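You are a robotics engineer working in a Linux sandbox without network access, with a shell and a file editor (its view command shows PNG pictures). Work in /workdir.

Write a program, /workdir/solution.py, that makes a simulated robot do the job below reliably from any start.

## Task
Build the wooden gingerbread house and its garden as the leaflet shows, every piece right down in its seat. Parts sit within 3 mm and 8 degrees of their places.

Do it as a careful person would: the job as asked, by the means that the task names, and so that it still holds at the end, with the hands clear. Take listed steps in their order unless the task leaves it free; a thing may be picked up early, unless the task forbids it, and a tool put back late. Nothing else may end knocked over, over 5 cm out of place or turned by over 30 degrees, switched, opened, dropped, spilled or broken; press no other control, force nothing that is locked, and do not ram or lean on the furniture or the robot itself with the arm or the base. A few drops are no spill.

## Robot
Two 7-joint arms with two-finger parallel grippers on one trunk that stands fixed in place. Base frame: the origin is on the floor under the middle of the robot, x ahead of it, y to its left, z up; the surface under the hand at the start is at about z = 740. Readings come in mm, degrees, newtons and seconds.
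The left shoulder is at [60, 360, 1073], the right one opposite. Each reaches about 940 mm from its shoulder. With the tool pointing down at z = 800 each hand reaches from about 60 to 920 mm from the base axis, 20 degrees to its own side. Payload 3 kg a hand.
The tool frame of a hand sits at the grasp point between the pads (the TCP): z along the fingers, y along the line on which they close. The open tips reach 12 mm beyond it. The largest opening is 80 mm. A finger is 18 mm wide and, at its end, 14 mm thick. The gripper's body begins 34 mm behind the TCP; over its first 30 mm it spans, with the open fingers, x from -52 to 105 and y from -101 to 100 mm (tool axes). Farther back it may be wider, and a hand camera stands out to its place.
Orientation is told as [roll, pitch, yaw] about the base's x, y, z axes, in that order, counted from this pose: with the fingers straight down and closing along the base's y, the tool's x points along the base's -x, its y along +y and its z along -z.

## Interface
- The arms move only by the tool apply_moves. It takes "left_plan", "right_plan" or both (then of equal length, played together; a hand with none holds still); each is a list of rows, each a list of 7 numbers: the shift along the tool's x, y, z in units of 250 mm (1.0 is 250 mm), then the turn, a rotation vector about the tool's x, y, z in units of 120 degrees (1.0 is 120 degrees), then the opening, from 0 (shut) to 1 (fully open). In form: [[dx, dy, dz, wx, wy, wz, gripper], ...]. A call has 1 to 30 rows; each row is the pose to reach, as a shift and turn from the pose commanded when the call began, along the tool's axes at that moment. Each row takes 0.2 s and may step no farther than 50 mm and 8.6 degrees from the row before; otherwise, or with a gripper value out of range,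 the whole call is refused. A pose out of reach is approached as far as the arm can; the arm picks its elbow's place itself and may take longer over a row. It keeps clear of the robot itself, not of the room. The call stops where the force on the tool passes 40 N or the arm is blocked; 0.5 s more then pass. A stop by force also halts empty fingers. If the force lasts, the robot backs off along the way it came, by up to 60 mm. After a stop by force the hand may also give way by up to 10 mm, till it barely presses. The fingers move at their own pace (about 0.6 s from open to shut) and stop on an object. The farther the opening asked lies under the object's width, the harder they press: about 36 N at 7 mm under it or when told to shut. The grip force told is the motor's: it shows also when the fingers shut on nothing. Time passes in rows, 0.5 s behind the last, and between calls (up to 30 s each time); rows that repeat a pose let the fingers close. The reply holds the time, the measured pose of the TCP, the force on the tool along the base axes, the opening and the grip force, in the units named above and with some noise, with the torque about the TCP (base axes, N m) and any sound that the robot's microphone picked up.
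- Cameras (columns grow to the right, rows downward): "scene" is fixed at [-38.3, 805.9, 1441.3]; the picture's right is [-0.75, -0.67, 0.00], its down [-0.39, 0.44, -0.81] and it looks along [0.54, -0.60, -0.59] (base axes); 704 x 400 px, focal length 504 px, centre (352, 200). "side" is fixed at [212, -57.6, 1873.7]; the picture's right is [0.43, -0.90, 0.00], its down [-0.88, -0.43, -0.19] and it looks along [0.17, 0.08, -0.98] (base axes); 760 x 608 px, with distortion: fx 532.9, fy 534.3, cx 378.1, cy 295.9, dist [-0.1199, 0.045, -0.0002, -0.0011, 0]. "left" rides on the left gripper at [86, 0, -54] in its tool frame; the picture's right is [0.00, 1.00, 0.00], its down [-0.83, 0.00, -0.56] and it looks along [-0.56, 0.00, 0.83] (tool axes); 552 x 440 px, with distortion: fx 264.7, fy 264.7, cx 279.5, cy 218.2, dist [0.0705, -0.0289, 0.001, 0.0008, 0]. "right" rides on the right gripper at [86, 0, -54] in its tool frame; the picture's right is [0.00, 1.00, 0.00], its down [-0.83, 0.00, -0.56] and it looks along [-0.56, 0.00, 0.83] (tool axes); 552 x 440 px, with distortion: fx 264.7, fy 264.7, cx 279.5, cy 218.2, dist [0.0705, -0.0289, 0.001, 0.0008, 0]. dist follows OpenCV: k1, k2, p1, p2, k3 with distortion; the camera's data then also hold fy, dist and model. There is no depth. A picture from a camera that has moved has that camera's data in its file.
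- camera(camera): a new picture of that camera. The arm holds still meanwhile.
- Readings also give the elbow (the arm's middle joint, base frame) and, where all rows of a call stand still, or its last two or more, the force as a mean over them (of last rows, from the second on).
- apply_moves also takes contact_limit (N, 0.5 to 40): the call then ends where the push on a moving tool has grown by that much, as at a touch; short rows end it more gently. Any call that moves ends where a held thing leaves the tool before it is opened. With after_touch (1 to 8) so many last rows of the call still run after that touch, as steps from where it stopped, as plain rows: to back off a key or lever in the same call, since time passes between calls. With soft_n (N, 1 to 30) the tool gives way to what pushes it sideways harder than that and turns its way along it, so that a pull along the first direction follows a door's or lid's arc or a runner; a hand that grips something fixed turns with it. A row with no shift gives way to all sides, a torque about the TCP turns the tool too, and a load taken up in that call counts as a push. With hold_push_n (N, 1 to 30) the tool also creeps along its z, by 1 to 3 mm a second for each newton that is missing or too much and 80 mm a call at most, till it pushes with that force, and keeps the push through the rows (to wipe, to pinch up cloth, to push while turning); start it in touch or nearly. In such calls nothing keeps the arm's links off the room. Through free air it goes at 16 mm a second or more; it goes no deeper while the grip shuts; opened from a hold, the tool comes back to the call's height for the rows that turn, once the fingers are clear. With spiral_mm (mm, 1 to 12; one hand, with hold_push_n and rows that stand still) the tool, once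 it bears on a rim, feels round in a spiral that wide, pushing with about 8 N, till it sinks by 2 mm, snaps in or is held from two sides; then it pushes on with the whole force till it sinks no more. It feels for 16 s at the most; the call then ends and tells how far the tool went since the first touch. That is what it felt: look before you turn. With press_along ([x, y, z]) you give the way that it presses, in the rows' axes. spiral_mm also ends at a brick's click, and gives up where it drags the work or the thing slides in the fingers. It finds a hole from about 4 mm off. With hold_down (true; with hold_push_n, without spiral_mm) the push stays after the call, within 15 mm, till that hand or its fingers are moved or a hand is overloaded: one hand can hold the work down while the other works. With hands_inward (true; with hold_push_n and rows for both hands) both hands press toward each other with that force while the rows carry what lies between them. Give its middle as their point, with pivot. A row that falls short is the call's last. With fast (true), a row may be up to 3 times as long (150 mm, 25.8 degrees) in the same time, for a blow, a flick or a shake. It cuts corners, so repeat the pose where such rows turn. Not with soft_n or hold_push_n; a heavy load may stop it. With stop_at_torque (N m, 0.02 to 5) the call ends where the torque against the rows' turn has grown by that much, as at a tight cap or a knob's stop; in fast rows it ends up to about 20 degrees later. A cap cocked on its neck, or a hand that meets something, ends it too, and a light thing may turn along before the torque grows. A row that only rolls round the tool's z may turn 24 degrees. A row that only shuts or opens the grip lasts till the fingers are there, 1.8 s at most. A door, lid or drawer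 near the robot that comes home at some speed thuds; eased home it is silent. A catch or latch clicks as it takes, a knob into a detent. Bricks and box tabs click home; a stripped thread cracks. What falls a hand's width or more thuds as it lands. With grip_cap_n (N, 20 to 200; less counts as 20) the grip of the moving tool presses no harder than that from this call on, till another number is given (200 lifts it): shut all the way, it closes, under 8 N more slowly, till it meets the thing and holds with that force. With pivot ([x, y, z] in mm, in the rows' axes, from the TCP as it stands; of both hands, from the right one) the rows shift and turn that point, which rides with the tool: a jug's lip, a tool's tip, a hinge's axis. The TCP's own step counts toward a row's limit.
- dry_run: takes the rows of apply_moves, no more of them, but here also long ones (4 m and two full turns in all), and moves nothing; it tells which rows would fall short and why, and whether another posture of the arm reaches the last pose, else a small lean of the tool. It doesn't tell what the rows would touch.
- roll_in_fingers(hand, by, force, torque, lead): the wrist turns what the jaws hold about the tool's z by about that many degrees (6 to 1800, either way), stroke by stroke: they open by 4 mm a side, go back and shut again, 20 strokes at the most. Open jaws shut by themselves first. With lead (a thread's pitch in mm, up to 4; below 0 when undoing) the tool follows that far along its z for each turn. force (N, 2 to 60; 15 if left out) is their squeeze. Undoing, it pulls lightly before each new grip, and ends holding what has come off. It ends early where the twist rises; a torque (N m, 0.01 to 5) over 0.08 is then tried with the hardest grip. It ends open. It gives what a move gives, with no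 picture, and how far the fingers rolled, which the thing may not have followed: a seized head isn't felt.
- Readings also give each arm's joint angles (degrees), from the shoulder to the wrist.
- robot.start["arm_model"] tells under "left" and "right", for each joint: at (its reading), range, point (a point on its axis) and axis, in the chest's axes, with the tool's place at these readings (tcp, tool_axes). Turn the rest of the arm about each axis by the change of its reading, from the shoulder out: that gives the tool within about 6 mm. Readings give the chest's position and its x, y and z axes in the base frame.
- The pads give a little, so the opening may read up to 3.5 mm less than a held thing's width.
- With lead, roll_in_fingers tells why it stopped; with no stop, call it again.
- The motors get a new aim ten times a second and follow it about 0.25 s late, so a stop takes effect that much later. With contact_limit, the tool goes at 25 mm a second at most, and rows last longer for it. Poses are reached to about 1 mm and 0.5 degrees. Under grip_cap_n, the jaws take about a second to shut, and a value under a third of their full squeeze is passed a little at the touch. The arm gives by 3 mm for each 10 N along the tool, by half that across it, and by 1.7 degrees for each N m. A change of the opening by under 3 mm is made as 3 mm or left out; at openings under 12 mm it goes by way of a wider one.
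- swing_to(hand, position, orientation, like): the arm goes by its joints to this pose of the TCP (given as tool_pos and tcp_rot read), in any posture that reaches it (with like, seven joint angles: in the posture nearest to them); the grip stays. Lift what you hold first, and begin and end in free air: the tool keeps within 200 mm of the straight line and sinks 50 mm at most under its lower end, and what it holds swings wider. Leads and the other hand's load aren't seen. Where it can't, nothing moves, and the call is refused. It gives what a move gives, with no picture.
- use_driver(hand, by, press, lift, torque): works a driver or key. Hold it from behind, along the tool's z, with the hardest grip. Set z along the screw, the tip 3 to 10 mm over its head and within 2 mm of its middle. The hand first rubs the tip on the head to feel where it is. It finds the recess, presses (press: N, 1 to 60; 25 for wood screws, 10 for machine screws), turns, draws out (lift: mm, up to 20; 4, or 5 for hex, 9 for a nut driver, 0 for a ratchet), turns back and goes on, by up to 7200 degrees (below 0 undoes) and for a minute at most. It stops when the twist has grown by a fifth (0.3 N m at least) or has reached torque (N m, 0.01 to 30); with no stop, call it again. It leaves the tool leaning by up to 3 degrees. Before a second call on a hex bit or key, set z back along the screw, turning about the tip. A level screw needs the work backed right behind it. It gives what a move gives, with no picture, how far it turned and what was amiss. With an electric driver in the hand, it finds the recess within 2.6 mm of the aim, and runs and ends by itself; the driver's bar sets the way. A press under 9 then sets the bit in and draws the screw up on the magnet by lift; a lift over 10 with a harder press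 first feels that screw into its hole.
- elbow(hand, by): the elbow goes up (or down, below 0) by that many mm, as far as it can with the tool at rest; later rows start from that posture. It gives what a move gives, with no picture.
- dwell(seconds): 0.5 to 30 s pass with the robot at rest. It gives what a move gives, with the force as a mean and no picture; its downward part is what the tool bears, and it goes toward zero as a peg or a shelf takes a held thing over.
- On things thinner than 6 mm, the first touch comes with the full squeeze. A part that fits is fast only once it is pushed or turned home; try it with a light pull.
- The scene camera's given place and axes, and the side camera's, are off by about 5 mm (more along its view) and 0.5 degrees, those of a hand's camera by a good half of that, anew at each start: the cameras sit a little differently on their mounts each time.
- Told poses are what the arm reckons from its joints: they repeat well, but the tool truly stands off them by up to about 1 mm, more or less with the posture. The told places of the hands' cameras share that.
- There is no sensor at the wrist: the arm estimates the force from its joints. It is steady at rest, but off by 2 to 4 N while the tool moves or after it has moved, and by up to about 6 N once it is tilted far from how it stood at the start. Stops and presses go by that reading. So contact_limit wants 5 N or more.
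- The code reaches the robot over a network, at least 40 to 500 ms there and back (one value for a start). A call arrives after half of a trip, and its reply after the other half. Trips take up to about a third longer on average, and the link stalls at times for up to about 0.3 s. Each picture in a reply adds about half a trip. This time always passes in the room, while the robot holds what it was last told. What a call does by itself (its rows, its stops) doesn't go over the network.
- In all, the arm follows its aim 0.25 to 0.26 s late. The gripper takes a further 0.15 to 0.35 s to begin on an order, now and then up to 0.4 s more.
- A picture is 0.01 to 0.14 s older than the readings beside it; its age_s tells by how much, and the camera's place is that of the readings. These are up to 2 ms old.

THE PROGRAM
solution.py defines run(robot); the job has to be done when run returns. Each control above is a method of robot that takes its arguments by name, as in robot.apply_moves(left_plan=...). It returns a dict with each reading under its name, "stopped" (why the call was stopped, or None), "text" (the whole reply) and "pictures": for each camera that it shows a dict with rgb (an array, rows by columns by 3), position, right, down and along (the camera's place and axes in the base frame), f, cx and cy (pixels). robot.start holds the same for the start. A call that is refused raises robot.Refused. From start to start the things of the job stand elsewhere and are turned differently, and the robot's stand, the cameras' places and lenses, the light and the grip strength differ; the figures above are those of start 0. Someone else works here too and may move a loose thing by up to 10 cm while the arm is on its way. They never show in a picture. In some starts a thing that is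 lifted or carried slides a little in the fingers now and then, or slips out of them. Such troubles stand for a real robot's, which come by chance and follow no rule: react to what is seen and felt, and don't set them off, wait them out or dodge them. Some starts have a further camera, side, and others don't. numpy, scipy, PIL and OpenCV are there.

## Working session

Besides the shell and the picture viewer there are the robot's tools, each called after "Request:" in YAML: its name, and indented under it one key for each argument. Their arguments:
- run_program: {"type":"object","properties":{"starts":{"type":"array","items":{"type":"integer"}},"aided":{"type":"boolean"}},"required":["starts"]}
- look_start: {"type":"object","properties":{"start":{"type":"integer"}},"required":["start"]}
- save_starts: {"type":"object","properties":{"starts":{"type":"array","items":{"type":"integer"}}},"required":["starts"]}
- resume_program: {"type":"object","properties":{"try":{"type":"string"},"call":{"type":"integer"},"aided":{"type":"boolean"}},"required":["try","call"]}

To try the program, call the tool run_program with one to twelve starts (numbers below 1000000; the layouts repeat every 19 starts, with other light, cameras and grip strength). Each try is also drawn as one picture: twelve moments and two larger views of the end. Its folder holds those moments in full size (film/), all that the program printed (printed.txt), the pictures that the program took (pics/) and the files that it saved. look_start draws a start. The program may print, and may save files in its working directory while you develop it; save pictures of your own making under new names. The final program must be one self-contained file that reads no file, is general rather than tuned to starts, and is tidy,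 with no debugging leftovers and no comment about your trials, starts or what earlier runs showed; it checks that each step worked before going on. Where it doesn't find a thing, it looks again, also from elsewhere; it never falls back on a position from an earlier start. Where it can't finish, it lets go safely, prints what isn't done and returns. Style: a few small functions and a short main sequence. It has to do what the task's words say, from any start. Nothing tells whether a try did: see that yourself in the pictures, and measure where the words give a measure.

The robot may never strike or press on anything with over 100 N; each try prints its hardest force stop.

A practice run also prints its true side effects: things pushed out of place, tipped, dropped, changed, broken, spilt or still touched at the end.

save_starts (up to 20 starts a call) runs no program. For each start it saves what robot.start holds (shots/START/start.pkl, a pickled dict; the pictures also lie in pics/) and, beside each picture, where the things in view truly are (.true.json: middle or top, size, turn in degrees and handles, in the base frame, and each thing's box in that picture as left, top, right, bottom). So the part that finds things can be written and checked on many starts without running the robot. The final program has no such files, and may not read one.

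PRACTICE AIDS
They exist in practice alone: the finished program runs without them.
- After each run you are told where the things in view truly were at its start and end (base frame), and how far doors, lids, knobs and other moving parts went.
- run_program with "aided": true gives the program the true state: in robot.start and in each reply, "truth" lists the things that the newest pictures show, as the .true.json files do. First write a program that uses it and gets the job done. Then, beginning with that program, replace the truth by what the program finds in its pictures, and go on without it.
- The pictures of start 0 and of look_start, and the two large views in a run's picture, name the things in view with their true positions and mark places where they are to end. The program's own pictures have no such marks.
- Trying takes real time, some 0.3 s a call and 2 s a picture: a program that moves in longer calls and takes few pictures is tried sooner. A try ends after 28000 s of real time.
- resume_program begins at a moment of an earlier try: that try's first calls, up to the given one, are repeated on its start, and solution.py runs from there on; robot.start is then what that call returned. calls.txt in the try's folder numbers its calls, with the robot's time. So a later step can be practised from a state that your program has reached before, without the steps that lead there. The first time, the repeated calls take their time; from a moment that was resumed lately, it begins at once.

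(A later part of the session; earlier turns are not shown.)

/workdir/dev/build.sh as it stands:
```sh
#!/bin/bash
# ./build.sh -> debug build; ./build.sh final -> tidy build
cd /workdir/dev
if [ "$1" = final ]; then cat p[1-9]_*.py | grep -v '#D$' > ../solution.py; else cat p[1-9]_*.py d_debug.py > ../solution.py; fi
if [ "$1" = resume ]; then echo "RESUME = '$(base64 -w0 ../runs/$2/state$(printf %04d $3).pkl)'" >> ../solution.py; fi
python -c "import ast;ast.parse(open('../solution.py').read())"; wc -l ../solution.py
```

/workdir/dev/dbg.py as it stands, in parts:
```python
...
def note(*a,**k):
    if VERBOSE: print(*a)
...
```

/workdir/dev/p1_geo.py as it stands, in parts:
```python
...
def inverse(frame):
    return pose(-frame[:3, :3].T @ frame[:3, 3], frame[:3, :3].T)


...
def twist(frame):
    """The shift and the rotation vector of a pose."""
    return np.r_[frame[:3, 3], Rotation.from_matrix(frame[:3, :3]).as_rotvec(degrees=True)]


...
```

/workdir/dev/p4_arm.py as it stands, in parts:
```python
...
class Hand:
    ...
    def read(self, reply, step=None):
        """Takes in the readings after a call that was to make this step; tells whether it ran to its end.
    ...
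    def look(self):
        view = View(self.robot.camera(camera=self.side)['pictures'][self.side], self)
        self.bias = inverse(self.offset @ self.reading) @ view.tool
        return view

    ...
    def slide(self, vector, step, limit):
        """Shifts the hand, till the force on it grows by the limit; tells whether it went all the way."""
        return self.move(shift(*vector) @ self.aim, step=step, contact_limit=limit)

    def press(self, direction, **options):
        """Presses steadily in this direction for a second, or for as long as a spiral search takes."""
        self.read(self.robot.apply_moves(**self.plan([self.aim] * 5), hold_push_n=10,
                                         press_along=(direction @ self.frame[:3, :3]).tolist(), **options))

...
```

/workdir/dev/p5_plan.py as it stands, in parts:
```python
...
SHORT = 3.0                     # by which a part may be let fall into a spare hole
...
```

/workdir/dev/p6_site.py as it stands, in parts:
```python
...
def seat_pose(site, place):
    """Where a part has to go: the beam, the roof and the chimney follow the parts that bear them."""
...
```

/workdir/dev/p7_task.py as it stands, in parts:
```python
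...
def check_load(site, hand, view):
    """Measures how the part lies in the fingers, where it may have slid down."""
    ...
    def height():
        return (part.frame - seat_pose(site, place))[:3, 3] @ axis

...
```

```bash
cd /workdir/dev; cat p6_site.py
```

```text
# ---------------------------------------------------------------- keeping track of the table

SURVEY = [(510, 60, 0, 22), (660, 130, -20, 25), (630, 420, 0, 30), (430, 280, 0, 30), (500, 520, 0, 22)]   # x, y, yaw, pitch
AROUND = [(300, -80, 30), (260, -130, 25), (280, -40, 5), (280, 60, 30), (250, 30, 40), (250, 0, 10)]   # distance, yaw, pitch
DEPTHS = {'post': 12, 'wall': 70, 'gable': 70, 'beam': 8, 'roof': 9.5, 'chimney': 11, 'lollipop': 12, 'gumdrop': 12, 'fence': 12}
STAND_INS = {'lollipop': 'chimney', 'chimney': 'lollipop'}      # parts with the same peg
MARGINS = (2.5, 0, -3)                  # kept round the palm's rough model: as a rule, and where nothing else will do
LEVEL = [3, 3, 0.5, 0.1, 0.1, 3]        # how far a thing that rests on a level top may be off: shifts and turns
SEATED = [0.6, 0.6, 0.3, 0.7, 0.7, 2]   # the same for a part in its place,
RAISED = [0.5, 0.5, 2.5, 1, 1, 2]       # for one that may not be right down,
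LEANING = [1.5, 1.5, 1.5, 2, 2, 2]      # for one that leans on something,
FREE = [4, 4, 4, 8, 8, 8]               # and for one that has only just been found


class Site:
    """The two hands and all that is known to be on the table."""

    def __init__(self, robot):
        self.hands = [Hand(robot, side) for side in ('left', 'right')]
        self.things, self.decks, self.bounds = [], {}, None
        self.seats, self.stores = [], []        # the places where parts belong, and those where they can stand meanwhile
        self.lost, self.failures = [], []       # parts to be looked for, and poses of the tool that did not work
        self.margin = MARGINS[0]

    def around(self, *without):
        """The things, less these and what they carry."""
        return [t for t in self.things if t not in without and t.carrier not in without]

    def solids(self, *without):
        return [(t.shape, t.frame) for t in self.around(*without)]

    def part_in(self, place):
        return next((t for t in self.things if t.place is place), None)

    def is_empty(self, place):
        return all(np.linalg.norm((t.frame - place.frame)[:3, 3]) > 5 for t in self.things if t.kind in SEATS)

    def other(self, hand):
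        return self.hands[hand is self.hands[0]]

    def by_nearness(self, point):
        return sorted(self.hands, key=lambda hand: -hand.sign * point[1])

    def level_at(self, points):
        """The height of the table or the deck under each point."""
        levels = np.full(len(points), TABLE_Z)
        for deck in self.decks.values():
            levels[over(deck, points)] = TABLE_Z + DECK
        return levels

    # ------------------------------------------------------------ getting about

    def go(self, hand, end):
        room, load = Room(self.solids(hand) + self.other(hand).bodies), hand.load and (hand.load.shape, hand.load.local)
        if not hand.move(*route(hand, room, end, load)) and (hand.stopped or not hand.move(*route(hand, room, end, load))):
            self.failures.append(end)
            raise Trouble(f'the {hand.side} hand was stopped on its way')

    def park(self, hand):
        end = shift(400, 540 * hand.sign, 1080) @ DOWN
        if np.linalg.norm(hand.frame[:3, 3] - end[:3, 3]) > 20:
            self.go(hand, end)
            hand.relax()

    def travel(self, hand, end):
        """Brings the hand to a pose, with the other one out of the way."""
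        self.park(self.other(hand))
        self.go(hand, end)

    def look_from(self, hand, tools):
        """Takes a picture from each of these poses that the hand can take up freely."""
        room, views = Room(self.solids()), []
        for tool, margin in zip(tools, hand.chain.solve(np.array(tools))[1]):
            if margin > 5 and min(room.clearance(solids, tool, 40) for solids in (PALM, fingers(OPEN))) >= 30:
                hand.opening = OPEN
                self.travel(hand, tool)
                views.append(hand.look())
        return views

    def overview(self, hand, offset=(0, 0)):
        return self.look_from(hand, [viewpoint((x + offset[0], y * hand.sign + offset[1], TABLE_Z), 400, yaw * hand.sign, pitch)
                                     for x, y, yaw, pitch in SURVEY])

    def circle_views(self, hand, point, scale=1.0):
        return self.look_from(hand, [viewpoint(point, scale * distance, yaw * hand.sign, pitch) for distance, yaw, pitch in AROUND])

    # ------------------------------------------------------------ finding things

    def search(self, kind, shape, views, without=(), near=None, reach=140, tumbled=False, hints=()):
        """The likeliest pose in which the views show such a thing, or None."""
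        others, count = self.solids(*without), int(2500 / len(views) ** 0.5)
        evidence = [Evidence(view, others) for view in views]

        def possible(frames, level=None):
            middles = frames[:, :3, :3] @ shape.middle + frames[:, :3, 3]
            keep = ((middles[:, :2] > self.bounds[0] - 10) & (middles[:, :2] < self.bounds[1] + 10)).all(1)
            keep &= kind in FIXTURES or level is None or self.level_at(middles) == level
            keep &= near is None or np.linalg.norm((middles - near)[:, :2], axis=1) < reach
            return list(frames[keep & (kind != 'leaflet' or frames[:, 0, 1] > 0.8)])

        def judged(frame, spread):
            frame, share = fit(shape, frame, views, spread, others=others)
            likely = kind in FIXTURES or share > 0.45 and self.could_lie(shape, frame, without)
            return likely * share * likeness(shape, frame[None], evidence, 200)[0] * (0.93 if spread is FREE else 1), frame, spread

        frames = [frame for level in (TABLE_Z, TABLE_Z + DECK)[:1 if kind in FIXTURES else 2] for rest in RESTS[kind]
                  for shown in evidence for frame in possible(resting_guesses(shape, shift(z=level) @ rest, shown, count), level)]
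        frames = climb(shape, np.array(frames), evidence, [2 + shape.radius / 12] * 2 + [0, 0, 0, 5]) if frames else []
        results = [judged(frame, LEVEL) for frame in frames[:5]] + [judged(frame, FREE) for frame in hints]
        if tumbled:
            frames = [frame for shown in evidence for frame in possible(tumbled_guesses(shape, shown, 8 * count))]
            frames = climb(shape, np.array(frames), evidence, [3 + shape.radius / 15] * 3 + [9] * 3, 90, 14) if frames else []
            results += [judged(frame, FREE) for frame in frames[:6]]
            results += [judged(place.frame, RAISED) for place in self.stores + self.seats if place.kind == kind and self.is_empty(place)]
        if not results:
            return None
        _, frame, spread = max(results, key=lambda result: result[0])
        results += [judged(frame @ shift(*shape.middle) @ turn(axis, 180) @ shift(*-shape.middle), spread)
                    for axis in (X, Y, Z) if kind != 'leaflet' and (spread is FREE or abs(frame[2, :3] @ axis) > 0.99)]
        score, frame, _ = max(results, key=lambda result: result[0])
        note('search', kind, [(apply(f, shape.middle).round(), round(f[2, 2], 2), round(c, 2)) for c, f, _ in sorted(results, key=lambda r: -r[0])[:4]], views=views, show=[(shape, frame)], others=others)  #D
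        return frame if score > (0.25 if kind in FIXTURES else 0.35) else None

    def could_lie(self, shape, frame, without):
        """Tells whether a part at this pose touches something without being far inside it."""
        if any(t.shape is shape and np.linalg.norm(t.middle - apply(frame, shape.middle)) < 10 for t in self.around(*without)):
            return False
        sunk = any(place.shape is shape and np.linalg.norm((place.frame - frame)[:3, 3]) < 16 for place in self.stores + self.seats)
        return sunk or -7 < Room(self.solids(*without)).clearance(shape, frame) < 5

    def discover(self, kind, views, **options):
        """Adds a part that the views show and that is not known yet."""
        frame = self.search(kind, SHAPES[kind], views, **options)
        if frame is not None:
            self.things.append(Thing(kind, frame))
            self.lodge(self.things[-1])
        return frame is not None

    def lodge(self, part):
        """Notes the place that a part is right down in, if there is one."""
        part.place = None
        for place in self.stores + self.seats:
            if place.kind == part.kind and not self.part_in(place) and is_down(part.kind, part.frame, place.frame):
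                part.place = place
        part.put(part.frame, part.place and part.place.carrier)

    def rounds(self, near):
        """Sets of views from round a point, and then from all over the table."""
        views = []
        for hand in self.by_nearness(near):
            views = views + self.circle_views(hand, near * (1, 1, 0) + (TABLE_Z + DECK) * Z)
            yield views
        for offset in ((0, 0), (90, 60), (-70, -60)):
            yield sum((self.overview(hand, offset) for hand in self.hands), [])

    def find(self, kind, near):
        """Looks for a part till it is found, and makes sure of it from close by."""
        for views in filter(None, self.rounds(near)):
            self.verify(views)
            frame = self.search(kind, SHAPES[kind], views, tumbled=True)
            if frame is not None:
                point = apply(frame, SHAPES[kind].middle)
                close = self.circle_views(self.by_nearness(point)[0], point, 0.6 + SHAPES[kind].radius / 300)
                if self.discover(kind, close if len(close) > 2 else close + views, near=point, reach=60, tumbled=True, hints=[frame]):
                    return True
        return False

    def lose(self, part):
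        part.put(part.frame, None)
        self.things.remove(part)
        self.lost.append(part)

    def take_stock(self):
        while self.lost and not any(hand.load for hand in self.hands):
            self.find(self.lost[0].kind, self.lost[0].middle)
            self.lost.pop(0)

    # ------------------------------------------------------------ the first look round

    def survey(self):
        """Finds the decks and the leaflet, gauges both cameras on the board, and finds the loose parts."""
        views = {hand: self.overview(hand) for hand in self.hands}
        for hand in self.hands:
            find_pads(hand, views[hand])
        self.bounds = table_bounds(sum(views.values(), []))
        for kind in FIXTURES:
            self.add_fixture(kind, sum(views.values(), []))
        self.gauge_cameras(views)
        seen = sum(views.values(), [])
        for deck in self.decks.values():
            self.follow(deck, seen)
        leaflet = next(t for t in self.things if t.kind == 'leaflet')
        self.refit(leaflet, seen, LEVEL, rested(leaflet.shape, leaflet.frame, TABLE_Z))
        for kind in ('roof', 'beam', 'chimney', 'gumdrop'):
            self.lost += [Thing(kind, self.decks['board'].frame) for _ in SEATS[kind] if not self.discover(kind, seen)]

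    def add_fixture(self, kind, views):
        shape = Assembly([(SHAPES[name], seat) for name, seat in [(kind, pose()), *STOCK.get(kind, [])]])
        frame = self.search(kind, shape, views)
        if frame is None:
            frame = self.search(kind, shape, sum((self.overview(hand, (-60, 0)) for hand in self.hands), []))
        if frame is None:
            raise Trouble(f'the {kind} is not to be found')
        thing = Thing(kind, frame)
        self.things.append(thing)
        if kind not in STOCK:
            return
        self.decks[kind] = thing
        for name, seats in {'board': SEATS, 'tray': TRAY_SEATS, 'rack': RACK_SEATS}[kind].items():
            for seat in seats:
                place = Thing(name, seat, thing, 13 if kind == 'rack' else DEPTHS[name])
                (self.seats if kind == 'board' else self.stores).append(place)
                if name in STAND_INS and (kind, name) != ('board', 'chimney'):
                    self.stores.append(Thing(STAND_INS[name], seat, thing, DEPTHS[STAND_INS[name]]))
                if any(seat is stocked for _, stocked in STOCK[kind]):
                    self.things.append(Thing(name, seat, thing))
                    self.things[-1].place = place

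    def gauge_cameras(self, views):
        """Finds where each camera sits on its hand, and shifts each arm's frame so that both agree on the board."""
        board, found = self.decks['board'], {}
        for hand in self.hands[::-1]:
            views[hand] += self.circle_views(hand, board.middle)
            found[hand] = calibrate(hand, views[hand], board.shape, board.local)
            board.local = rested(board.shape, found[hand], TABLE_Z)
        for hand in self.hands:
            hand.offset = shift(*(board.frame - found[hand])[:3, 3])
            for view in views[hand]:
                view.tool = hand.offset @ view.tool
            note('mount', hand.side, twist(hand.mount @ inverse(MOUNT)), hand.offset[:3, 3], hand.tint)  #D

    # ------------------------------------------------------------ measuring known things

    def follow(self, deck, views, *without):
        """Measures a deck anew, together with the parts in it."""
        whole = Assembly([(deck.shape, pose())] + [(t.shape, t.local) for t in self.around(*without) if t.carrier is deck])
        others = self.solids(deck)
        frame, share = fit(whole, rested(deck.shape, deck.frame, TABLE_Z), views, LEVEL, others=others)
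        note('follow', deck.kind, twist(inverse(deck.frame) @ frame), share, views=views, show=[(whole, frame)], others=others)  #D
        if share < 0.4:
            found = self.search(deck.kind, whole, views, [deck], deck.middle)
            frame, share = max([(frame, share)] + ([] if found is None else [fit(whole, found, views, LEVEL, others=others)]),
                               key=lambda result: result[1])
        if share < 0.3:
            raise Trouble(f'the {deck.kind} is not where it was')
        deck.local = frame

    def focus(self, place, views):
        """Measures a deck more finely near this place, by the holes round it."""
        deck = place.carrier
        others = [(t.shape, t.frame) for t in self.things if t is not deck]
        deck.local, share = fit(deck.shape.marks_near(place.local[:3, 3], 45), deck.frame, views,
                                [1.5, 1.5, 1, 0.05, 0.05, 0.2], place.frame, others, (3, 3, 2, 1.5, 1.5))

    def refit(self, part, views, spread, guess=None):
        """Measures a part anew; gives the share of its edges that were found."""
        others = self.solids(part) + (part.carrier.bodies if part.carrier in self.hands else [])
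        frame, share = fit(part.shape, part.frame if guess is None else guess, views, spread, others=others)
        note('refit', part.kind, twist(inverse(part.frame) @ frame), share, views=views, show=[(part.shape, frame)], others=others)  #D
        if share > 0.3:
            sunk = max(part.place.frame[2, 3] - frame[2, 3], 0) if part.place else 0
            part.put(shift(z=sunk * (sunk < 2.4)) @ frame, part.carrier)
        return share

    def refit_loose(self, part, views):
        rest = rested(part.shape, part.frame, self.level_at(part.middle[None])[0])
        resting = np.abs(apply(rest, part.shape.corners) - apply(part.frame, part.shape.corners)).max() < 2.5
        return self.refit(part, views, LEVEL, rest) if resting else self.refit(part, views, LEANING)

    def locate(self, part, views):
        """Measures a part before it is gripped; notes it as lost if it is gone."""
        if part.carrier in self.hands:
            self.refit(part, views, LEANING)
            return
        if part.place:
            self.follow(part.carrier, views)
        share = self.refit(part, views, SEATED, nearest_twin(part.kind, seat_pose(self, part.place), part.frame)) if part.place \
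            else self.refit_loose(part, views)
        if share < 0.5 and not part.place:
            frame = self.search(part.kind, part.shape, views, [part], part.middle, hints=[part.frame])
            if frame is not None and fit(part.shape, frame, views, LEVEL, others=self.solids(part))[1] > share + 0.1:
                part.local = nearest_twin(part.kind, frame, part.frame)
                share = self.refit_loose(part, views)
        if share < 0.35:
            self.lose(part)
            raise Trouble(f'the {part.kind} is not where it was')

    def verify(self, views):
        """Checks that the parts which these views show well are still where they were."""
        for part in [t for t in self.things if t.kind in SEATS and (t.place or t).depth < 20]:
            others = self.solids(part)
            showing = [view for view in views if np.linalg.norm(view.camera[:3, 3] - part.middle) < 380
                       and len(visible_edges(part.shape, part.frame, view, others)) > 0.4 * len(facing_edges(part.shape, part.frame, view))]
            if len(showing) > 1:
                share = self.refit(part, showing, RAISED) if part.place else self.refit_loose(part, showing)
                if share < 0.3:
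                    self.lose(part)
                elif part.place and not is_down(part.kind, part.frame, seat_pose(self, part.place)):
                    self.lodge(part)


def over(deck, points):
    """Tells which points lie over a deck."""
    return deck.shape.distances(apply(inverse(deck.frame), points) * (1, 1, 0) - 0.5 * Z)[:, 0] < 0


def rested(shape, frame, level):
    """The pose nearest to this one in which the shape rests on a top at that level."""
    rest = shape.resting(-frame[2, :3])
    rotation = frame[:3, :3] @ rest[:3, :3].T
    rest = turn(Z, np.degrees(np.arctan2(rotation[1, 0] - rotation[0, 1], rotation[0, 0] + rotation[1, 1]))) @ rest
    return shift(*(apply(frame, shape.middle) - apply(rest, shape.middle))[:2], level) @ rest


def is_down(kind, frame, seat):
    error = twist(inverse(nearest_twin(kind, seat, frame)) @ frame)
    return np.linalg.norm(error[:3]) < 2.4 and np.linalg.norm(error[3:]) < 7


def bearers_of(site, place):
    kind = {'beam': 'gable', 'roof': 'gable', 'chimney': 'beam'}.get(place.kind) if place in site.seats else None
    return [part for part in site.things if part.kind == kind and part.place in site.seats]


def seat_pose(site, place):
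    """Where a part has to go: the beam, the roof and the chimney follow the parts that bear them."""
    bearers = bearers_of(site, place)
    if not bearers:
        return place.frame
    offsets = [apply(part.frame, np.array([0, 0, 120.0 * (part.kind == 'gable')]))
               - apply(part.place.frame, np.array([0, 0, 120.0 * (part.kind == 'gable')])) for part in bearers]
    middle = shift(*np.mean(offsets, axis=0)[:2])
    if len(bearers) == 1:
        return middle @ place.frame
    line = bearers[0].place.middle - bearers[1].place.middle
    yaw = np.degrees(np.cross(line, offsets[0] - offsets[1])[2] / (line @ line))
    centre = (bearers[0].place.middle + bearers[1].place.middle) / 2
    return middle @ shift(*centre) @ turn(Z, yaw) @ shift(*-centre) @ place.frame
```

```bash
cd /workdir/dev; cat p7_task.py d_debug.py
```

```text
# ---------------------------------------------------------------- moving one part

def come_to(hand, tool, way_out, wide):
    """Brings the open fingers gently round a part; tells whether they got there."""
    hand.move(backed(tool, 25, way_out), backed(tool, 14, way_out), step=6, contact_limit=12)
    for aside in (0, 0.7, -0.7, 1.4, -1.4) if wide else (0,):
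        aim = tool @ shift(y=aside)
        if wide:
            hand.move(backed(aim, 9, way_out), step=4)
        if hand.move(backed(aim, 4, way_out), step=3 if wide else 6, contact_limit=10):
            hand.move(aim, step=2, contact_limit=10)
        if np.linalg.norm((hand.frame - aim)[:3, 3]) < 1.8:
            return True
        hand.move(backed(aim, 9, way_out), step=4)
    return False


def take(site, hand, part, grip, way_out):
    """Looks at a part from two distances and grips it; tells False if it had moved, so that the plan no longer fits."""
    planned, views = part.frame, []
    for distance in (80, 36):
        hand.move(backed(part.frame @ grip.frame, distance, way_out), step=20)
        views.append(hand.look())
        site.locate(part, views[-1:])
        if np.abs(twist(inverse(planned) @ part.frame)).max() > 6:
            return False
    site.locate(part, views)
    tool = part.frame @ grip.frame
    if come_to(hand, tool, way_out, grip.width + SPARE > OPEN):
        hand.set_opening(0)
        note('gripped', part.kind, hand.width, twist(inverse(tool) @ hand.frame))  #D
        if hand.width > 2.5 and abs(hand.width + 1 - grip.width) < 2.5 + 2 * grip.play:
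            error = twist(inverse(hand.frame) @ tool) * (1, 0, 1, *((0, 1, 0) if grip.play < 1 else (1, 1, 1)))
            part.put(hand.frame @ untwist(error) @ inverse(grip.frame), hand)
            part.place, part.urgent, hand.load, hand.grip = None, False, part, grip
            return True
        hand.set_opening(grip.width + SPARE)
    site.failures.append(tool)
    hand.move(backed(tool, 25, way_out), backed(tool, 80, way_out), step=10)
    raise Trouble(f'the fingers missed the {part.kind}')


def pick(site, part, leg):
    """Grips the part and lifts it clear; tells whether it is held as planned."""
    hand, way_out, depth = leg.hand, leg.start.out, part.place.depth if part.place else 0
    part.put(part.frame @ leg.start.twin, part.carrier)
    hand.opening = min(leg.grip.width + SPARE, OPEN)
    site.travel(hand, backed(part.frame @ leg.grip.frame, 80, way_out))
    if not take(site, hand, part, leg.grip, way_out):
        return False
    if not hand.slide((depth + 6) * way_out, 4, 20):
        raise Trouble(f'the {part.kind} does not come loose')
    hand.move(shift(*(20 if depth else 45) * way_out) @ hand.aim, step=10)
    if leg.grip.play < ROUGH and leg.grip not in UPRIGHT_GRIPS[part.kind]:
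        check_load(site, hand, hand.look())
    return as_planned(leg)


def as_planned(leg):
    error = twist(leg.hand.load.local @ leg.grip.frame)
    return np.linalg.norm(error[:3]) < 3 and np.linalg.norm(error[3:]) < 5 and leg.hand.grip.play == leg.grip.play


def check_load(site, hand, view):
    """Measures how the part lies in the fingers, where it may have slid down."""
    part, others, play = hand.load, site.solids(hand.load), hand.grip.play
    axes = pinch_poses((view.tool[:3, 3], view.tool[:3, 1]), -Z)[0]

    def fitted(slide, doubt):
        guess = shift(*slide * axes[:3, 2]) @ part.frame
        return fit(part.shape, guess, [view], [0.4, 0.15, doubt, play, max(play, 0.4), play], axes, others, (2, 2, 1.5, 1.5))

    frame, share = fitted(0, 0.4)
    slid = [fitted(slide, 2) for slide in (-4, -1.5, 1.5, 4, 7, 10, 13, 16, 19)]
    frame, share = max([(frame, share + 0.08)] + [result for result in slid if np.linalg.norm((result[0] - frame)[:3, 3]) > 1.5],
                       key=lambda result: result[1])
    if share < 0.7:
        loose = [5, 0.15, 5, 2 * play, 7, 3 * play]
        starts = view.tool @ jittered((inverse(view.tool) @ part.frame)[None], apply(inverse(part.local), np.zeros(3)), loose, 2000)
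        turned = [fit(part.shape, part.frame, [view], loose, view.tool, others, (4, 3, 2, 2, 1.5, 1.5), start)
                  for start in [frame, *climb(part.shape, starts, [Evidence(view)], [0.7] * 6, 12, 4)[:4]]]
        note('loose', [(twist(inverse(view.tool) @ f @ inverse(part.local)), round(c, 2)) for f, c in sorted(turned, key=lambda r: -r[1])[:1]], share)  #D
        frame, share = max([(frame, share + 0.08), *turned], key=lambda result: result[1])
    note('load', part.kind, twist(inverse(view.tool) @ frame @ inverse(part.local)), share, [(round((f - part.frame)[:3, 3] @ axes[:3, 2], 1), round(c, 2)) for f, c in sorted(slid, key=lambda r: -r[1])[:3]], views=[view], show=[(part.shape, frame)], others=others)  #D
    if share < 0.4:
        hand.grip = dataclasses.replace(hand.grip, play=ROUGH)
    else:
        part.put(frame, hand)


def hand_over(site, leg):
    """Holds the part out, and takes it with the other hand."""
    giver, part, (taker, grip) = leg.hand, leg.hand.load, leg.taker
    site.travel(giver, leg.place.frame @ leg.grip.frame)
    check_load(site, giver, giver.look())
    tool, held = part.frame @ grip.frame, giver.grip
    if not as_planned(leg) or not taker.reaches([*sweep(taker, taker.joints, tool @ shift(z=-130), 8)[1:], tool]):
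        return
    taker.opening = min(grip.width + SPARE, OPEN)
    site.go(taker, tool @ shift(z=-130))
    if take(site, taker, part, grip, -tool[:3, 2]):
        giver.load = None
        giver.set_opening(held.width + SPARE)
        giver.move(giver.aim @ shift(z=-40), step=6, contact_limit=15)
        giver.move(giver.aim @ shift(z=-60), step=20)
        check_load(site, taker, taker.look())


def sight(site, hand, place, views):
    """Adds a view of the held part and the place that it goes to, and measures both."""
    views.append(hand.look())
    check_load(site, hand, views[-1])
    site.follow(place.carrier, views[-1:])
    site.focus(place, views[-2:])
    for bearer in bearers_of(site, place):
        site.refit(bearer, views[-2:], SEATED)


def insert(site, leg):
    """Lowers the held part into the place till it is right down; tells False if it has slid, so that the plan no longer fits."""
    hand, part, place, axis, views = leg.hand, leg.hand.load, leg.place, leg.place.way_out, []

    def aim(height):
        return shift(*height * axis) @ seat_pose(site, place) @ leg.end.twin @ inverse(part.local)

    def height():
        return (part.frame - seat_pose(site, place))[:3, 3] @ axis

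    def lower(spiral):
        for press in (None, {}, {'spiral_mm': spiral})[:3 if spiral else 2]:
            if height() < 1.8 + SHORT * (place in site.stores):
                break
            before = height()
            if press is not None:
                hand.press(-axis, **press)
                note('felt', part.kind, twist(inverse(seat_pose(site, place) @ leg.end.twin) @ part.frame))  #D
            for level, step in ((place.depth + 3, 3), (place.depth - 6, 1.5), (4, 5), (-10, 1.5)):
                if press is not None and not 1.8 < height() < before - 2:
                    break
                if level < height() - 2 and not hand.slide((level - height()) * axis, step, 9):
                    break
            if press is None: note('pushed', part.kind, height() < 1.8, twist(inverse(seat_pose(site, place) @ leg.end.twin) @ part.frame))  #D
        if hand.grip.play > 1:
            check_load(site, hand, hand.look())
        return height() < 0.4 * place.depth and part.frame[:3, 2] @ place.frame[:3, 2] > np.cos(np.radians(5))

    site.travel(hand, aim(place.depth + 55))
    sight(site, hand, place, views)
    for spiral in (0, 4, 4, 6):
        hand.move(aim(place.depth + 12), step=15)
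        sight(site, hand, place, views)
        if not as_planned(leg):
            return False
        hand.move(aim(place.depth + 8), step=5)
        if OFFSET and spiral < 6: hand.move(aim(place.depth + 8) @ turn(Z, (a := RANDOM.uniform(0, 360))) @ shift(x=OFFSET) @ turn(Z, -a), step=5)  #D
        if lower(spiral):
            if spiral and bearers_of(site, place):
                hand.move(aim(height() + 0.5), step=1, contact_limit=9)
            return True
        hand.slide((place.depth + 4 - height()) * axis, 5, 25)
    site.failures += [aim(0)] * 2
    hand.move(aim(place.depth + 30), step=15)
    raise Trouble(f'the {part.kind} does not go in')


def lay_down(site, leg):
    """Lowers the held part onto a free spot till it touches."""
    site.travel(leg.hand, shift(z=40) @ leg.place.frame @ leg.end.twin @ inverse(leg.hand.load.local))
    if leg.hand.slide((0, 0, -34), 4, 10):
        leg.hand.slide((0, 0, -10), 1.5, 7)


def let_go(site, leg):
    """Opens the fingers, backs off and checks that the part has stayed in the place."""
    hand, part, place = leg.hand, leg.hand.load, leg.place
    doubtful = not is_down(part.kind, part.frame, seat_pose(site, place))
    hand.load, part.place = None, place if place.depth else None
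    part.put(seat_pose(site, place) @ leg.end.twin, place.carrier)
    hand.set_opening(hand.grip.width + SPARE)
    tool = hand.aim
    hand.move(backed(tool, 15, place.way_out), step=5, contact_limit=15)
    hand.move(backed(tool, 25, place.way_out), backed(tool, 60, place.way_out), step=20)
    views = [hand.look()]
    if not place.depth:
        site.locate(part, views)
        return
    site.follow(place.carrier, views, part)
    share = site.refit(part, views, RAISED)
    if share < 0.68 or doubtful or not is_down(part.kind, part.frame, seat_pose(site, place)):
        views += site.circle_views(hand, part.middle, 0.75)
        site.follow(place.carrier, views, part)
        share = site.refit(part, views, RAISED, seat_pose(site, place) @ leg.end.twin)
    note('left', part.kind, share, len(views), twist(inverse(seat_pose(site, place) @ leg.end.twin) @ part.frame))  #D
    if share < 0.4 or not is_down(part.kind, part.frame, seat_pose(site, place)):
        site.lose(part)
        raise Trouble(f'the {part.kind} did not stay in its place')


def carry_out(site, part, leg):
    """Takes a part along a leg, as far as things stay as they were planned."""
    note('LEG', part.kind, leg.hand.side, round(leg.cost, 1), leg.grip.width, leg.grip.play, twist(leg.grip.frame @ DOWN), 'goal' if leg.place in site.seats else 'hand' if leg.taker else 'hole' if leg.place.depth else 'spot')  #D
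    if not leg.hand.load and not pick(site, part, leg):
        return
    if leg.taker:
        hand_over(site, leg)
    elif not leg.place.depth:
        lay_down(site, leg)
        let_go(site, leg)
    elif insert(site, leg):
        let_go(site, leg)


# ---------------------------------------------------------------- the job

def recover(site, trouble):
    """After trouble, lifts the hands and notes what they have lost."""
    print(f'Trying again: {trouble}.')
    note('TROUBLE', trouble)  #D
    for hand in site.hands:
        if hand.load and (isinstance(trouble, Slip) or hand.width < 2):
            part, hand.load = hand.load, None
            site.lose(part)
        if hand.frame[2, 3] < 960:
            with contextlib.suppress(Slip):
                hand.slide((0, 0, 50), 10, 20)


def candidates(site, kind):
    """The parts to be moved next: the one in hand, else any that lie in the way, else those of this kind."""
    parts = [t for t in site.things if t.kind in SEATS and t.place not in site.seats]
    held = [t for t in parts if t.carrier in site.hands]
    strays = [t for t in parts if t.urgent or not t.place and over(site.decks['board'], apply(t.frame, t.shape.cloud)).any()]
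    return held or strays or sorted((t for t in parts if t.kind == kind), key=lambda t: t.frame[2, 2] > 0.95)


def obstacles(site, part):
    """The parts that keep the hand from this one and can be taken away next; the house comes down in reverse order."""
    def freed_by(gone):
        return any(ways_to_pick(site, part, site.solids(part, *gone), rough) for rough in (False, True))

    others = sorted((t for t in site.around(part) if t.kind in SEATS), key=lambda t: np.linalg.norm(t.middle - part.middle))
    seated = [t for t in others if t.place in site.seats]
    movable = [t for t in others if t not in seated and np.linalg.norm(t.middle - part.middle) < 200]
    if freed_by(movable):
        return sorted(movable[:4], key=lambda t: not freed_by([t]))
    part.urgent = freed_by(others)
    last = max((t.kind for t in seated), key=list(SEATS).index, default=None)
    return [t for t in seated if t.kind == last and part.urgent]


def next_leg(site, seat, parts):
    """The part to move, and how: toward the seat if possible, else to a better place, else something that is in its way."""
    holds = list(itertools.product(site.hands, UPRIGHT_GRIPS[seat.kind]))
    for site.margin in MARGINS:
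        if parts[0].kind == seat.kind and not ways_to_hold(site, seat, holds, site.solids(*parts)):
            continue
        for part in parts:
            if part.kind == seat.kind and (leg := plan(site, part, seat)):
                return part, leg
        for part in parts:
            if not part.place and (leg := plan_away(site, part, holes=part.kind != seat.kind)):
                return part, leg
        for part in obstacles(site, parts[0]) if site.margin < MARGINS[0] else ():
            if leg := plan_away(site, part):
                return part, leg
    raise Trouble(f'no grip brings the {parts[0].kind} any further')


def work_on(site, seat):
    """Does the next thing that brings a part into this seat."""
    dump_state(site)  #D
    if parts := candidates(site, seat.kind):
        carry_out(site, *next_leg(site, seat, parts))
    else:
        site.find(seat.kind, seat.middle)


def clear_ahead(site):
    """Stands the small parts in the tray which the hand could hardly get at once the house is up."""
    house = [(seat.shape, seat.frame) for seat in site.seats if seat.kind not in ('gumdrop', 'fence')]
    for part in [t for t in site.things if t.kind in ('chimney', 'gumdrop')]:
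        staying = [(t.shape, t.frame) for t in site.around(part) if t.kind not in ('post', 'wall', 'gable', 'beam', 'roof', 'gumdrop')]
        later, now = (min([way.cost for way in ways_to_pick(site, part, solids).values()], default=99)
                      for solids in (staying + house, staying))
        note('ahead', part.kind, part.middle, later, now)  #D
        for _ in range(4 * (later > now + 5)):
            try:
                if part in site.things and not part.place:
                    dump_state(site)  #D
                    stores = [store for store in spare_holes(site, part.kind) if store.carrier is site.decks['tray']]
                    carry_out(site, *next_leg(site, stores[0], [part]))
            except Trouble as trouble:
                recover(site, trouble)


def empty_seats(site):
    return [seat for seat in site.seats if not site.part_in(seat)]


def inspect(site):
    """Looks the house and the garden over from all sides."""
    board = site.decks['board']
    views = sum((site.circle_views(hand, board.middle + 50 * Z, 1.1) for hand in site.hands), [])
    site.follow(board, views)
    site.verify(views)


def build(site):
    """Fills the seats in their order, and again any that is found empty later."""
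    tries = collections.Counter()
    while site.lost or empty_seats(site):
        try:
            site.take_stock()
            for seat in empty_seats(site)[:1]:
                tries[seat] += 1
                if tries[seat] > 16:
                    return
                work_on(site, seat)
            if not empty_seats(site):
                inspect(site)
        except Trouble as trouble:
            recover(site, trouble)
            if 'no grip' in str(trouble) and tries[seat] > 2: return  #D
            tries[None] += 1
            if tries[None] > 60:
                return


def finish(site):
    """Sets down what a hand still holds, and takes both hands away."""
    for hand in site.hands:
        with contextlib.suppress(Trouble):
            if hand.load and (leg := plan_away(site, hand.load)):
                carry_out(site, hand.load, leg)
        with contextlib.suppress(Trouble):
            if hand.load:
                hand.slide((0, 0, TABLE_Z - hand.frame[2, 3]), 5, 8)
                hand.load = None
                hand.set_opening(hand.width + SPARE)
                hand.slide((0, 0, 60), 10, 20)
        with contextlib.suppress(Trouble):
            site.park(hand)


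def run(robot):
    site = Site(robot)
    try:
        if load_state(site): site.survey = site.take_stock; globals()['clear_ahead'] = lambda site: 0  #D
        site.survey()
        site.take_stock()
        clear_ahead(site)
        build(site)
    except (Trouble, robot.Refused) as trouble:
        print(f'Stopped: {trouble}.')
    missing = [seat.kind for seat in empty_seats(site)] if site.seats else ['everything']
    print(f'Not done. Still to be seated: {", ".join(missing)}.' if missing else 'The house and its garden are built.')
    finish(site)


# ---- debugging harness
import pickle, time, traceback, os
np.set_printoptions(precision=2, suppress=True, linewidth=200, legacy='1.25')
_LOG = []; _STATE = {'n': 0, 't': 0, 'pic': 0}
def note(*a, views=None, show=None, others=()):
    tag = ''
    if views is not None:
        _STATE['n'] += 1; tag = f" #{_STATE['n']}"
        try:
            v = max(views, key=lambda v: len(visible_edges(*show[0], v, others))) if len(views) > 2 else views[-1]
            im = cv2.resize(v.image[:, :, ::-1].astype(np.uint8), None, fx=2, fy=2, interpolation=cv2.INTER_CUBIC)
            for shape, T in show:
                idx = visible_edges(shape, T, v, others)
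                if len(idx):
                    px = v.project(apply(inverse(v.camera) @ T, shape.edges[idx])); _, _, _, off, st = match_edges(shape, T, v, idx, 1.5)
                    for p, o, s in zip(px, off, st):
                        cv2.circle(im, (int((p[0] + .5) * 16 - 4), int((p[1] + .5) * 16 - 4)), 7, (0, 255, 0) if abs(o) < 1 and s > .4 else (255, 0, 255), -1, cv2.LINE_AA, 3)
            cv2.imwrite(f"ov{_STATE['n']:04d}.jpg", im[::-1, ::-1], [1, 88])
        except Exception as e: tag += f' ({e})'
    with open('log.txt', 'a') as f: print(f"{_STATE['t']:.0f}s c{len(_LOG)} p{_STATE['pic']}", *[round(float(x), 2) if isinstance(x, (float, np.floating)) else x for x in a], tag, file=f)
RESUME = None; OFFSET = 0
def _all(site): return site.things + site.seats + site.stores + site.lost
def state_of(site):
    everything = _all(site)
    everything += [t.place for t in site.things if t.place and t.place not in everything]
    ix = lambda t: None if t is None else t.side if isinstance(t, Hand) else everything.index(t)
    return dict(n=(len(site.things), len(site.seats), len(site.stores), len(site.lost)), bounds=site.bounds, failures=site.failures,
                things=[(t.kind, t.local, ix(t.carrier), t.depth, ix(t.place) if t not in site.lost else None) for t in everything],
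                loads=[(ix(h.load), h.grip and vars(h.grip)) for h in site.hands],
                hands=[{k: getattr(h, k) for k in ('mount', 'tint', 'offset', 'bias', 'opening', 'reading', 'width', 'joints')} for h in site.hands])
def dump_state(site): pickle.dump(state_of(site), open(f'state{len(_LOG):04d}.pkl', 'wb'))
def restore(site, st):
    ts = [Thing(k, l, None, d) for k, l, c, d, p in st['things']]
    for t, (k, l, c, d, p) in zip(ts, st['things']):
        t.carrier = None if c is None else site.hands[c == 'right'] if isinstance(c, str) else ts[c]; t.place = None if p is None else ts[p]
    a, b, c, d = (*st['n'], 0)[:4]; site.things, site.seats, site.stores = ts[:a], ts[a:a + b], ts[a + b:a + b + c]; site.bounds = st['bounds']
    site.lost = ts[a + b + c:a + b + c + d]; site.failures = st.get('failures', [])
    site.decks = {t.kind: t for t in site.things if t.kind in STOCK}
    for h, d in zip(site.hands, st['hands']): vars(h).update(d); h.commanded = h.reading
    for h, (l, g) in zip(site.hands, st.get('loads', [])): h.load = None if l is None else ts[l]; h.grip = g and Grip(**g)
    return site
def load_state(site):
    if RESUME:
        import base64; return restore(site, pickle.loads(base64.b64decode(RESUME)))
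class _Spy:
    def __init__(s, robot): s.r = robot; s.start = robot.start; s.Refused = robot.Refused
    def __getattr__(s, name):
        def call(**k):
            r = getattr(s.r, name)(**k); _STATE['t'] = r.get('t', _STATE['t'])
            q = dict(r)
            if name == 'camera':
                _STATE['pic'] += 1
                q['pictures'] = {c: {**p, 'rgb': cv2.imencode('.png', p['rgb'])[1]} for c, p in r['pictures'].items()}
            _LOG.append((name, k, q))
            with open('replies.pkl', 'ab') as f: pickle.dump(_LOG[-1], f)
            _LOG[-1] = None
            if r.get('stopped') and 'as was asked' not in r['stopped'] or 'out of reach' in r['text'] or 'fall short' in r['text']:
                note('  stop', name, (r.get('stopped') or [l for l in r['text'].split('\n') if 'reach' in l or 'short' in l][0])[:130], *[r.get(x[:-5] + '_ft_force') for x in k if x.endswith('_plan')])
            if 'spiral_mm' in k: note('  spiral', r['text'][:400].replace('\n', ' | '))
            snd = [l for l in r['text'].split('\n') if 'sound' in l.lower() or 'heard' in l.lower()]
            if snd: note('  sound', snd)
            return r
        return call
_run = run
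def run(robot):
    t = time.time(); pickle.dump(robot.start, open('start.pkl', 'wb'))
    try: _run(_Spy(robot))
    except Exception: note(traceback.format_exc()); print(traceback.format_exc()[-600:])
    import resource; note('END cpu', time.process_time(), 'wall', time.time() - t, 'rss', resource.getrusage(resource.RUSAGE_SELF).ru_maxrss // 1024)
```

```bash
cd /workdir/dev; python - <<'E'
s=open('p7_task.py').read()
a=s.index("    def lower(spiral):"); b=s.index("        if hand.grip.play > 1:\n            check_load(site, hand, hand.look())\n        return height()")
s=s[:a]+'''    def descend():
        for level, step in ((place.depth + 3, 3), (place.depth - 6, 1.5), (4, 5), (-10, 1.5)):
            if level < height() - 2 and not hand.slide((level - height()) * axis, step, 9):
                break

    def lower(spiral):
        descend()
        note('pushed', part.kind, height() < 1.8, twist(inverse(seat_pose(site, place) @ leg.end.twin) @ part.frame))  #D
        for options in ({}, {'spiral_mm': spiral})[:2 if spiral else 1]:
            before = height()
            if before > 1.8 + SHORT * (place in site.stores):
                hand.press(-axis, **options)
                note('felt', part.kind, twist(inverse(seat_pose(site, place) @ leg.end.twin) @ part.frame))  #D
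                if 1.8 < height() < before - 2:
                    descend()
'''+s[b:]
open('p7_task.py','w').write(s)
E
./build.sh; cat t13.py
```

```text
2052 ../solution.py
from dbg import *
class R:
    def dry_run(s,**k): return {'text':''}
def truth_site(i):
    r=R(); r.start=pickle.load(open(f'../shots/{i}/start.pkl','rb')); site=Site(r); site.park=lambda h:0; B,Tr,Rk=true_decks(i); t=truth(i)
    site.bounds=np.array([[min(x['centre'][0] for x in t[9:])-50,-620],[1000,640]])
    L=shift(B[0,3]+230,B[1,3],740)@turn(Z,-90)
    for k,f in(('tray',Tr),('rack',Rk),('board',B),('leaflet',L)):
        site.search=lambda *a,**kw:f; site.add_fixture(k,[])
    for k,j,z in(('beam',9,746),('roof',10,746),('roof',11,746),('chimney',12,751),('gumdrop',15,752)):
        f=tpose(t[j],z)
        if t[j]['tilt']>45: f=tpose(t[j],740)@RESTS[k][1]
        site.things.append(Thing(k,f))
    return site
def simulate(site,part,seat,n=5):
    s=''
    for _ in range(n):
        leg=plan(site,part,seat)
        if not leg and not part.place: leg=plan_away(site,part,False); s+='AWAY:'
        if not leg: s+='FAIL'; break
        if leg.grip.play>=ROUGH: s+='R'
        s+=f"{leg.hand.side[0]}{leg.cost:.0f}w{leg.grip.width}/{np.degrees(np.arctan2(-leg.grip.frame[2,0],-leg.grip.frame[2,2])):.0f}"
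        pl=leg.place; leg.hand.load=None
        if leg.taker:
            h,g=leg.taker; part.carrier,part.local,part.place,h.load,h.grip=h,inverse(g.frame),None,part,g; s+='>H>'; continue
        part.put(pl.frame if pl.depth else shift(z=-2)@pl.frame,pl.carrier); part.place=pl if pl.depth else None
        if pl is seat: break
        s+='>o>' if pl.depth else '>_>'
    for h in site.hands: h.load=None
    part.put(seat.frame,seat.carrier); part.place=seat
    return s
if __name__=='__main__':
  for i in map(int,sys.argv[1:]):
    site=truth_site(i); g=site.things[-1].local; out=[]; t=time.time()
    for seat in site.seats:
        free=candidates(site,seat.kind)
        if not free: site.things.append(Thing('gumdrop',g)); free=site.things[-1:]
        t0=time.time(); s=simulate(site,free[0],seat)
        out.append(seat.kind[:2]+':'+s+(f'({time.time()-t0:.0f}s)' if time.time()-t0>5 else ''))
    print(i,' '.join(out),round(time.time()-t),flush=True)
```

```bash
cd /workdir/dev; export OMP_NUM_THREADS=1; (timeout 250 python t13.py 0 10 &  timeout 250 python t13.py 11 12; wait)
```

```text
0 po:l0w20/0 po:l0w20/0 po:l0w20/0 po:r0w20/0 wa:l6w6/-35 wa:l6w6/-35 ga:l0w6/0 ga:l0w6/0 be:r0w14/0 ro:r3w18/-15(12s) ro:l3w18/-15(10s) ch:l0w24/0(5s) lo:l0w10/10 lo:r0w10/10 gu:r10w18/37(7s) gu:r10w18/37(7s) gu:r2w18/20(8s) gu:r2w18/20(7s) fe:l4w56/-25 fe:l3w56/-25 69
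11 po:l0w20/0 po:l0w20/0 po:l0w20/10 po:r0w20/0 wa:l6w6/-35 wa:l6w6/-35 ga:l0w6/0 ga:l0w6/0 be:r0w14/0 ro:l3w18/-15(11s) ro:l3w18/15(8s) ch:l0w24/0 lo:l0w10/10 lo:r0w10/10 gu:l10w18/37(9s) gu:l10w18/37(10s) gu:l2w18/20(10s) gu:l2w18/20(9s) fe:l4w56/-25 fe:l3w56/-25 75
10 po:l0w20/0 po:l0w20/0 po:l0w20/0 po:r0w20/0 wa:l6w6/-35 wa:l6w6/-35 ga:l0w6/0 ga:l0w6/0 be:l1w14/10 ro:r3w18/-15(11s) ro:l3w18/-15(10s) ch:r6w24/-58 lo:l0w10/10 lo:r0w10/10 gu:l10w18/37(9s) gu:l10w18/37(9s) gu:l2w18/20(9s) gu:l2w18/20(9s) fe:l4w56/-25 fe:l3w56/-25 70
12 po:l0w20/0 po:l0w20/0 po:r0w20/0 po:r0w20/0 wa:l6w6/-35 wa:l6w6/35 ga:l0w6/0 ga:l0w6/0 be:l0w14/0 ro:r3w18/15(11s) ro:l3w18/-15(10s) ch:r0w24/0 lo:l0w10/10 lo:r0w10/10 gu:r14w18/0>o>r9w18/40(14s) gu:r14w18/0>o>r10w18/40(14s) gu:r8w18/0>o>r3w18/20(15s) gu:r8w18/0>o>r3w18/20(14s) fe:l10w56/-21 fe:l3w56/-25 93
```

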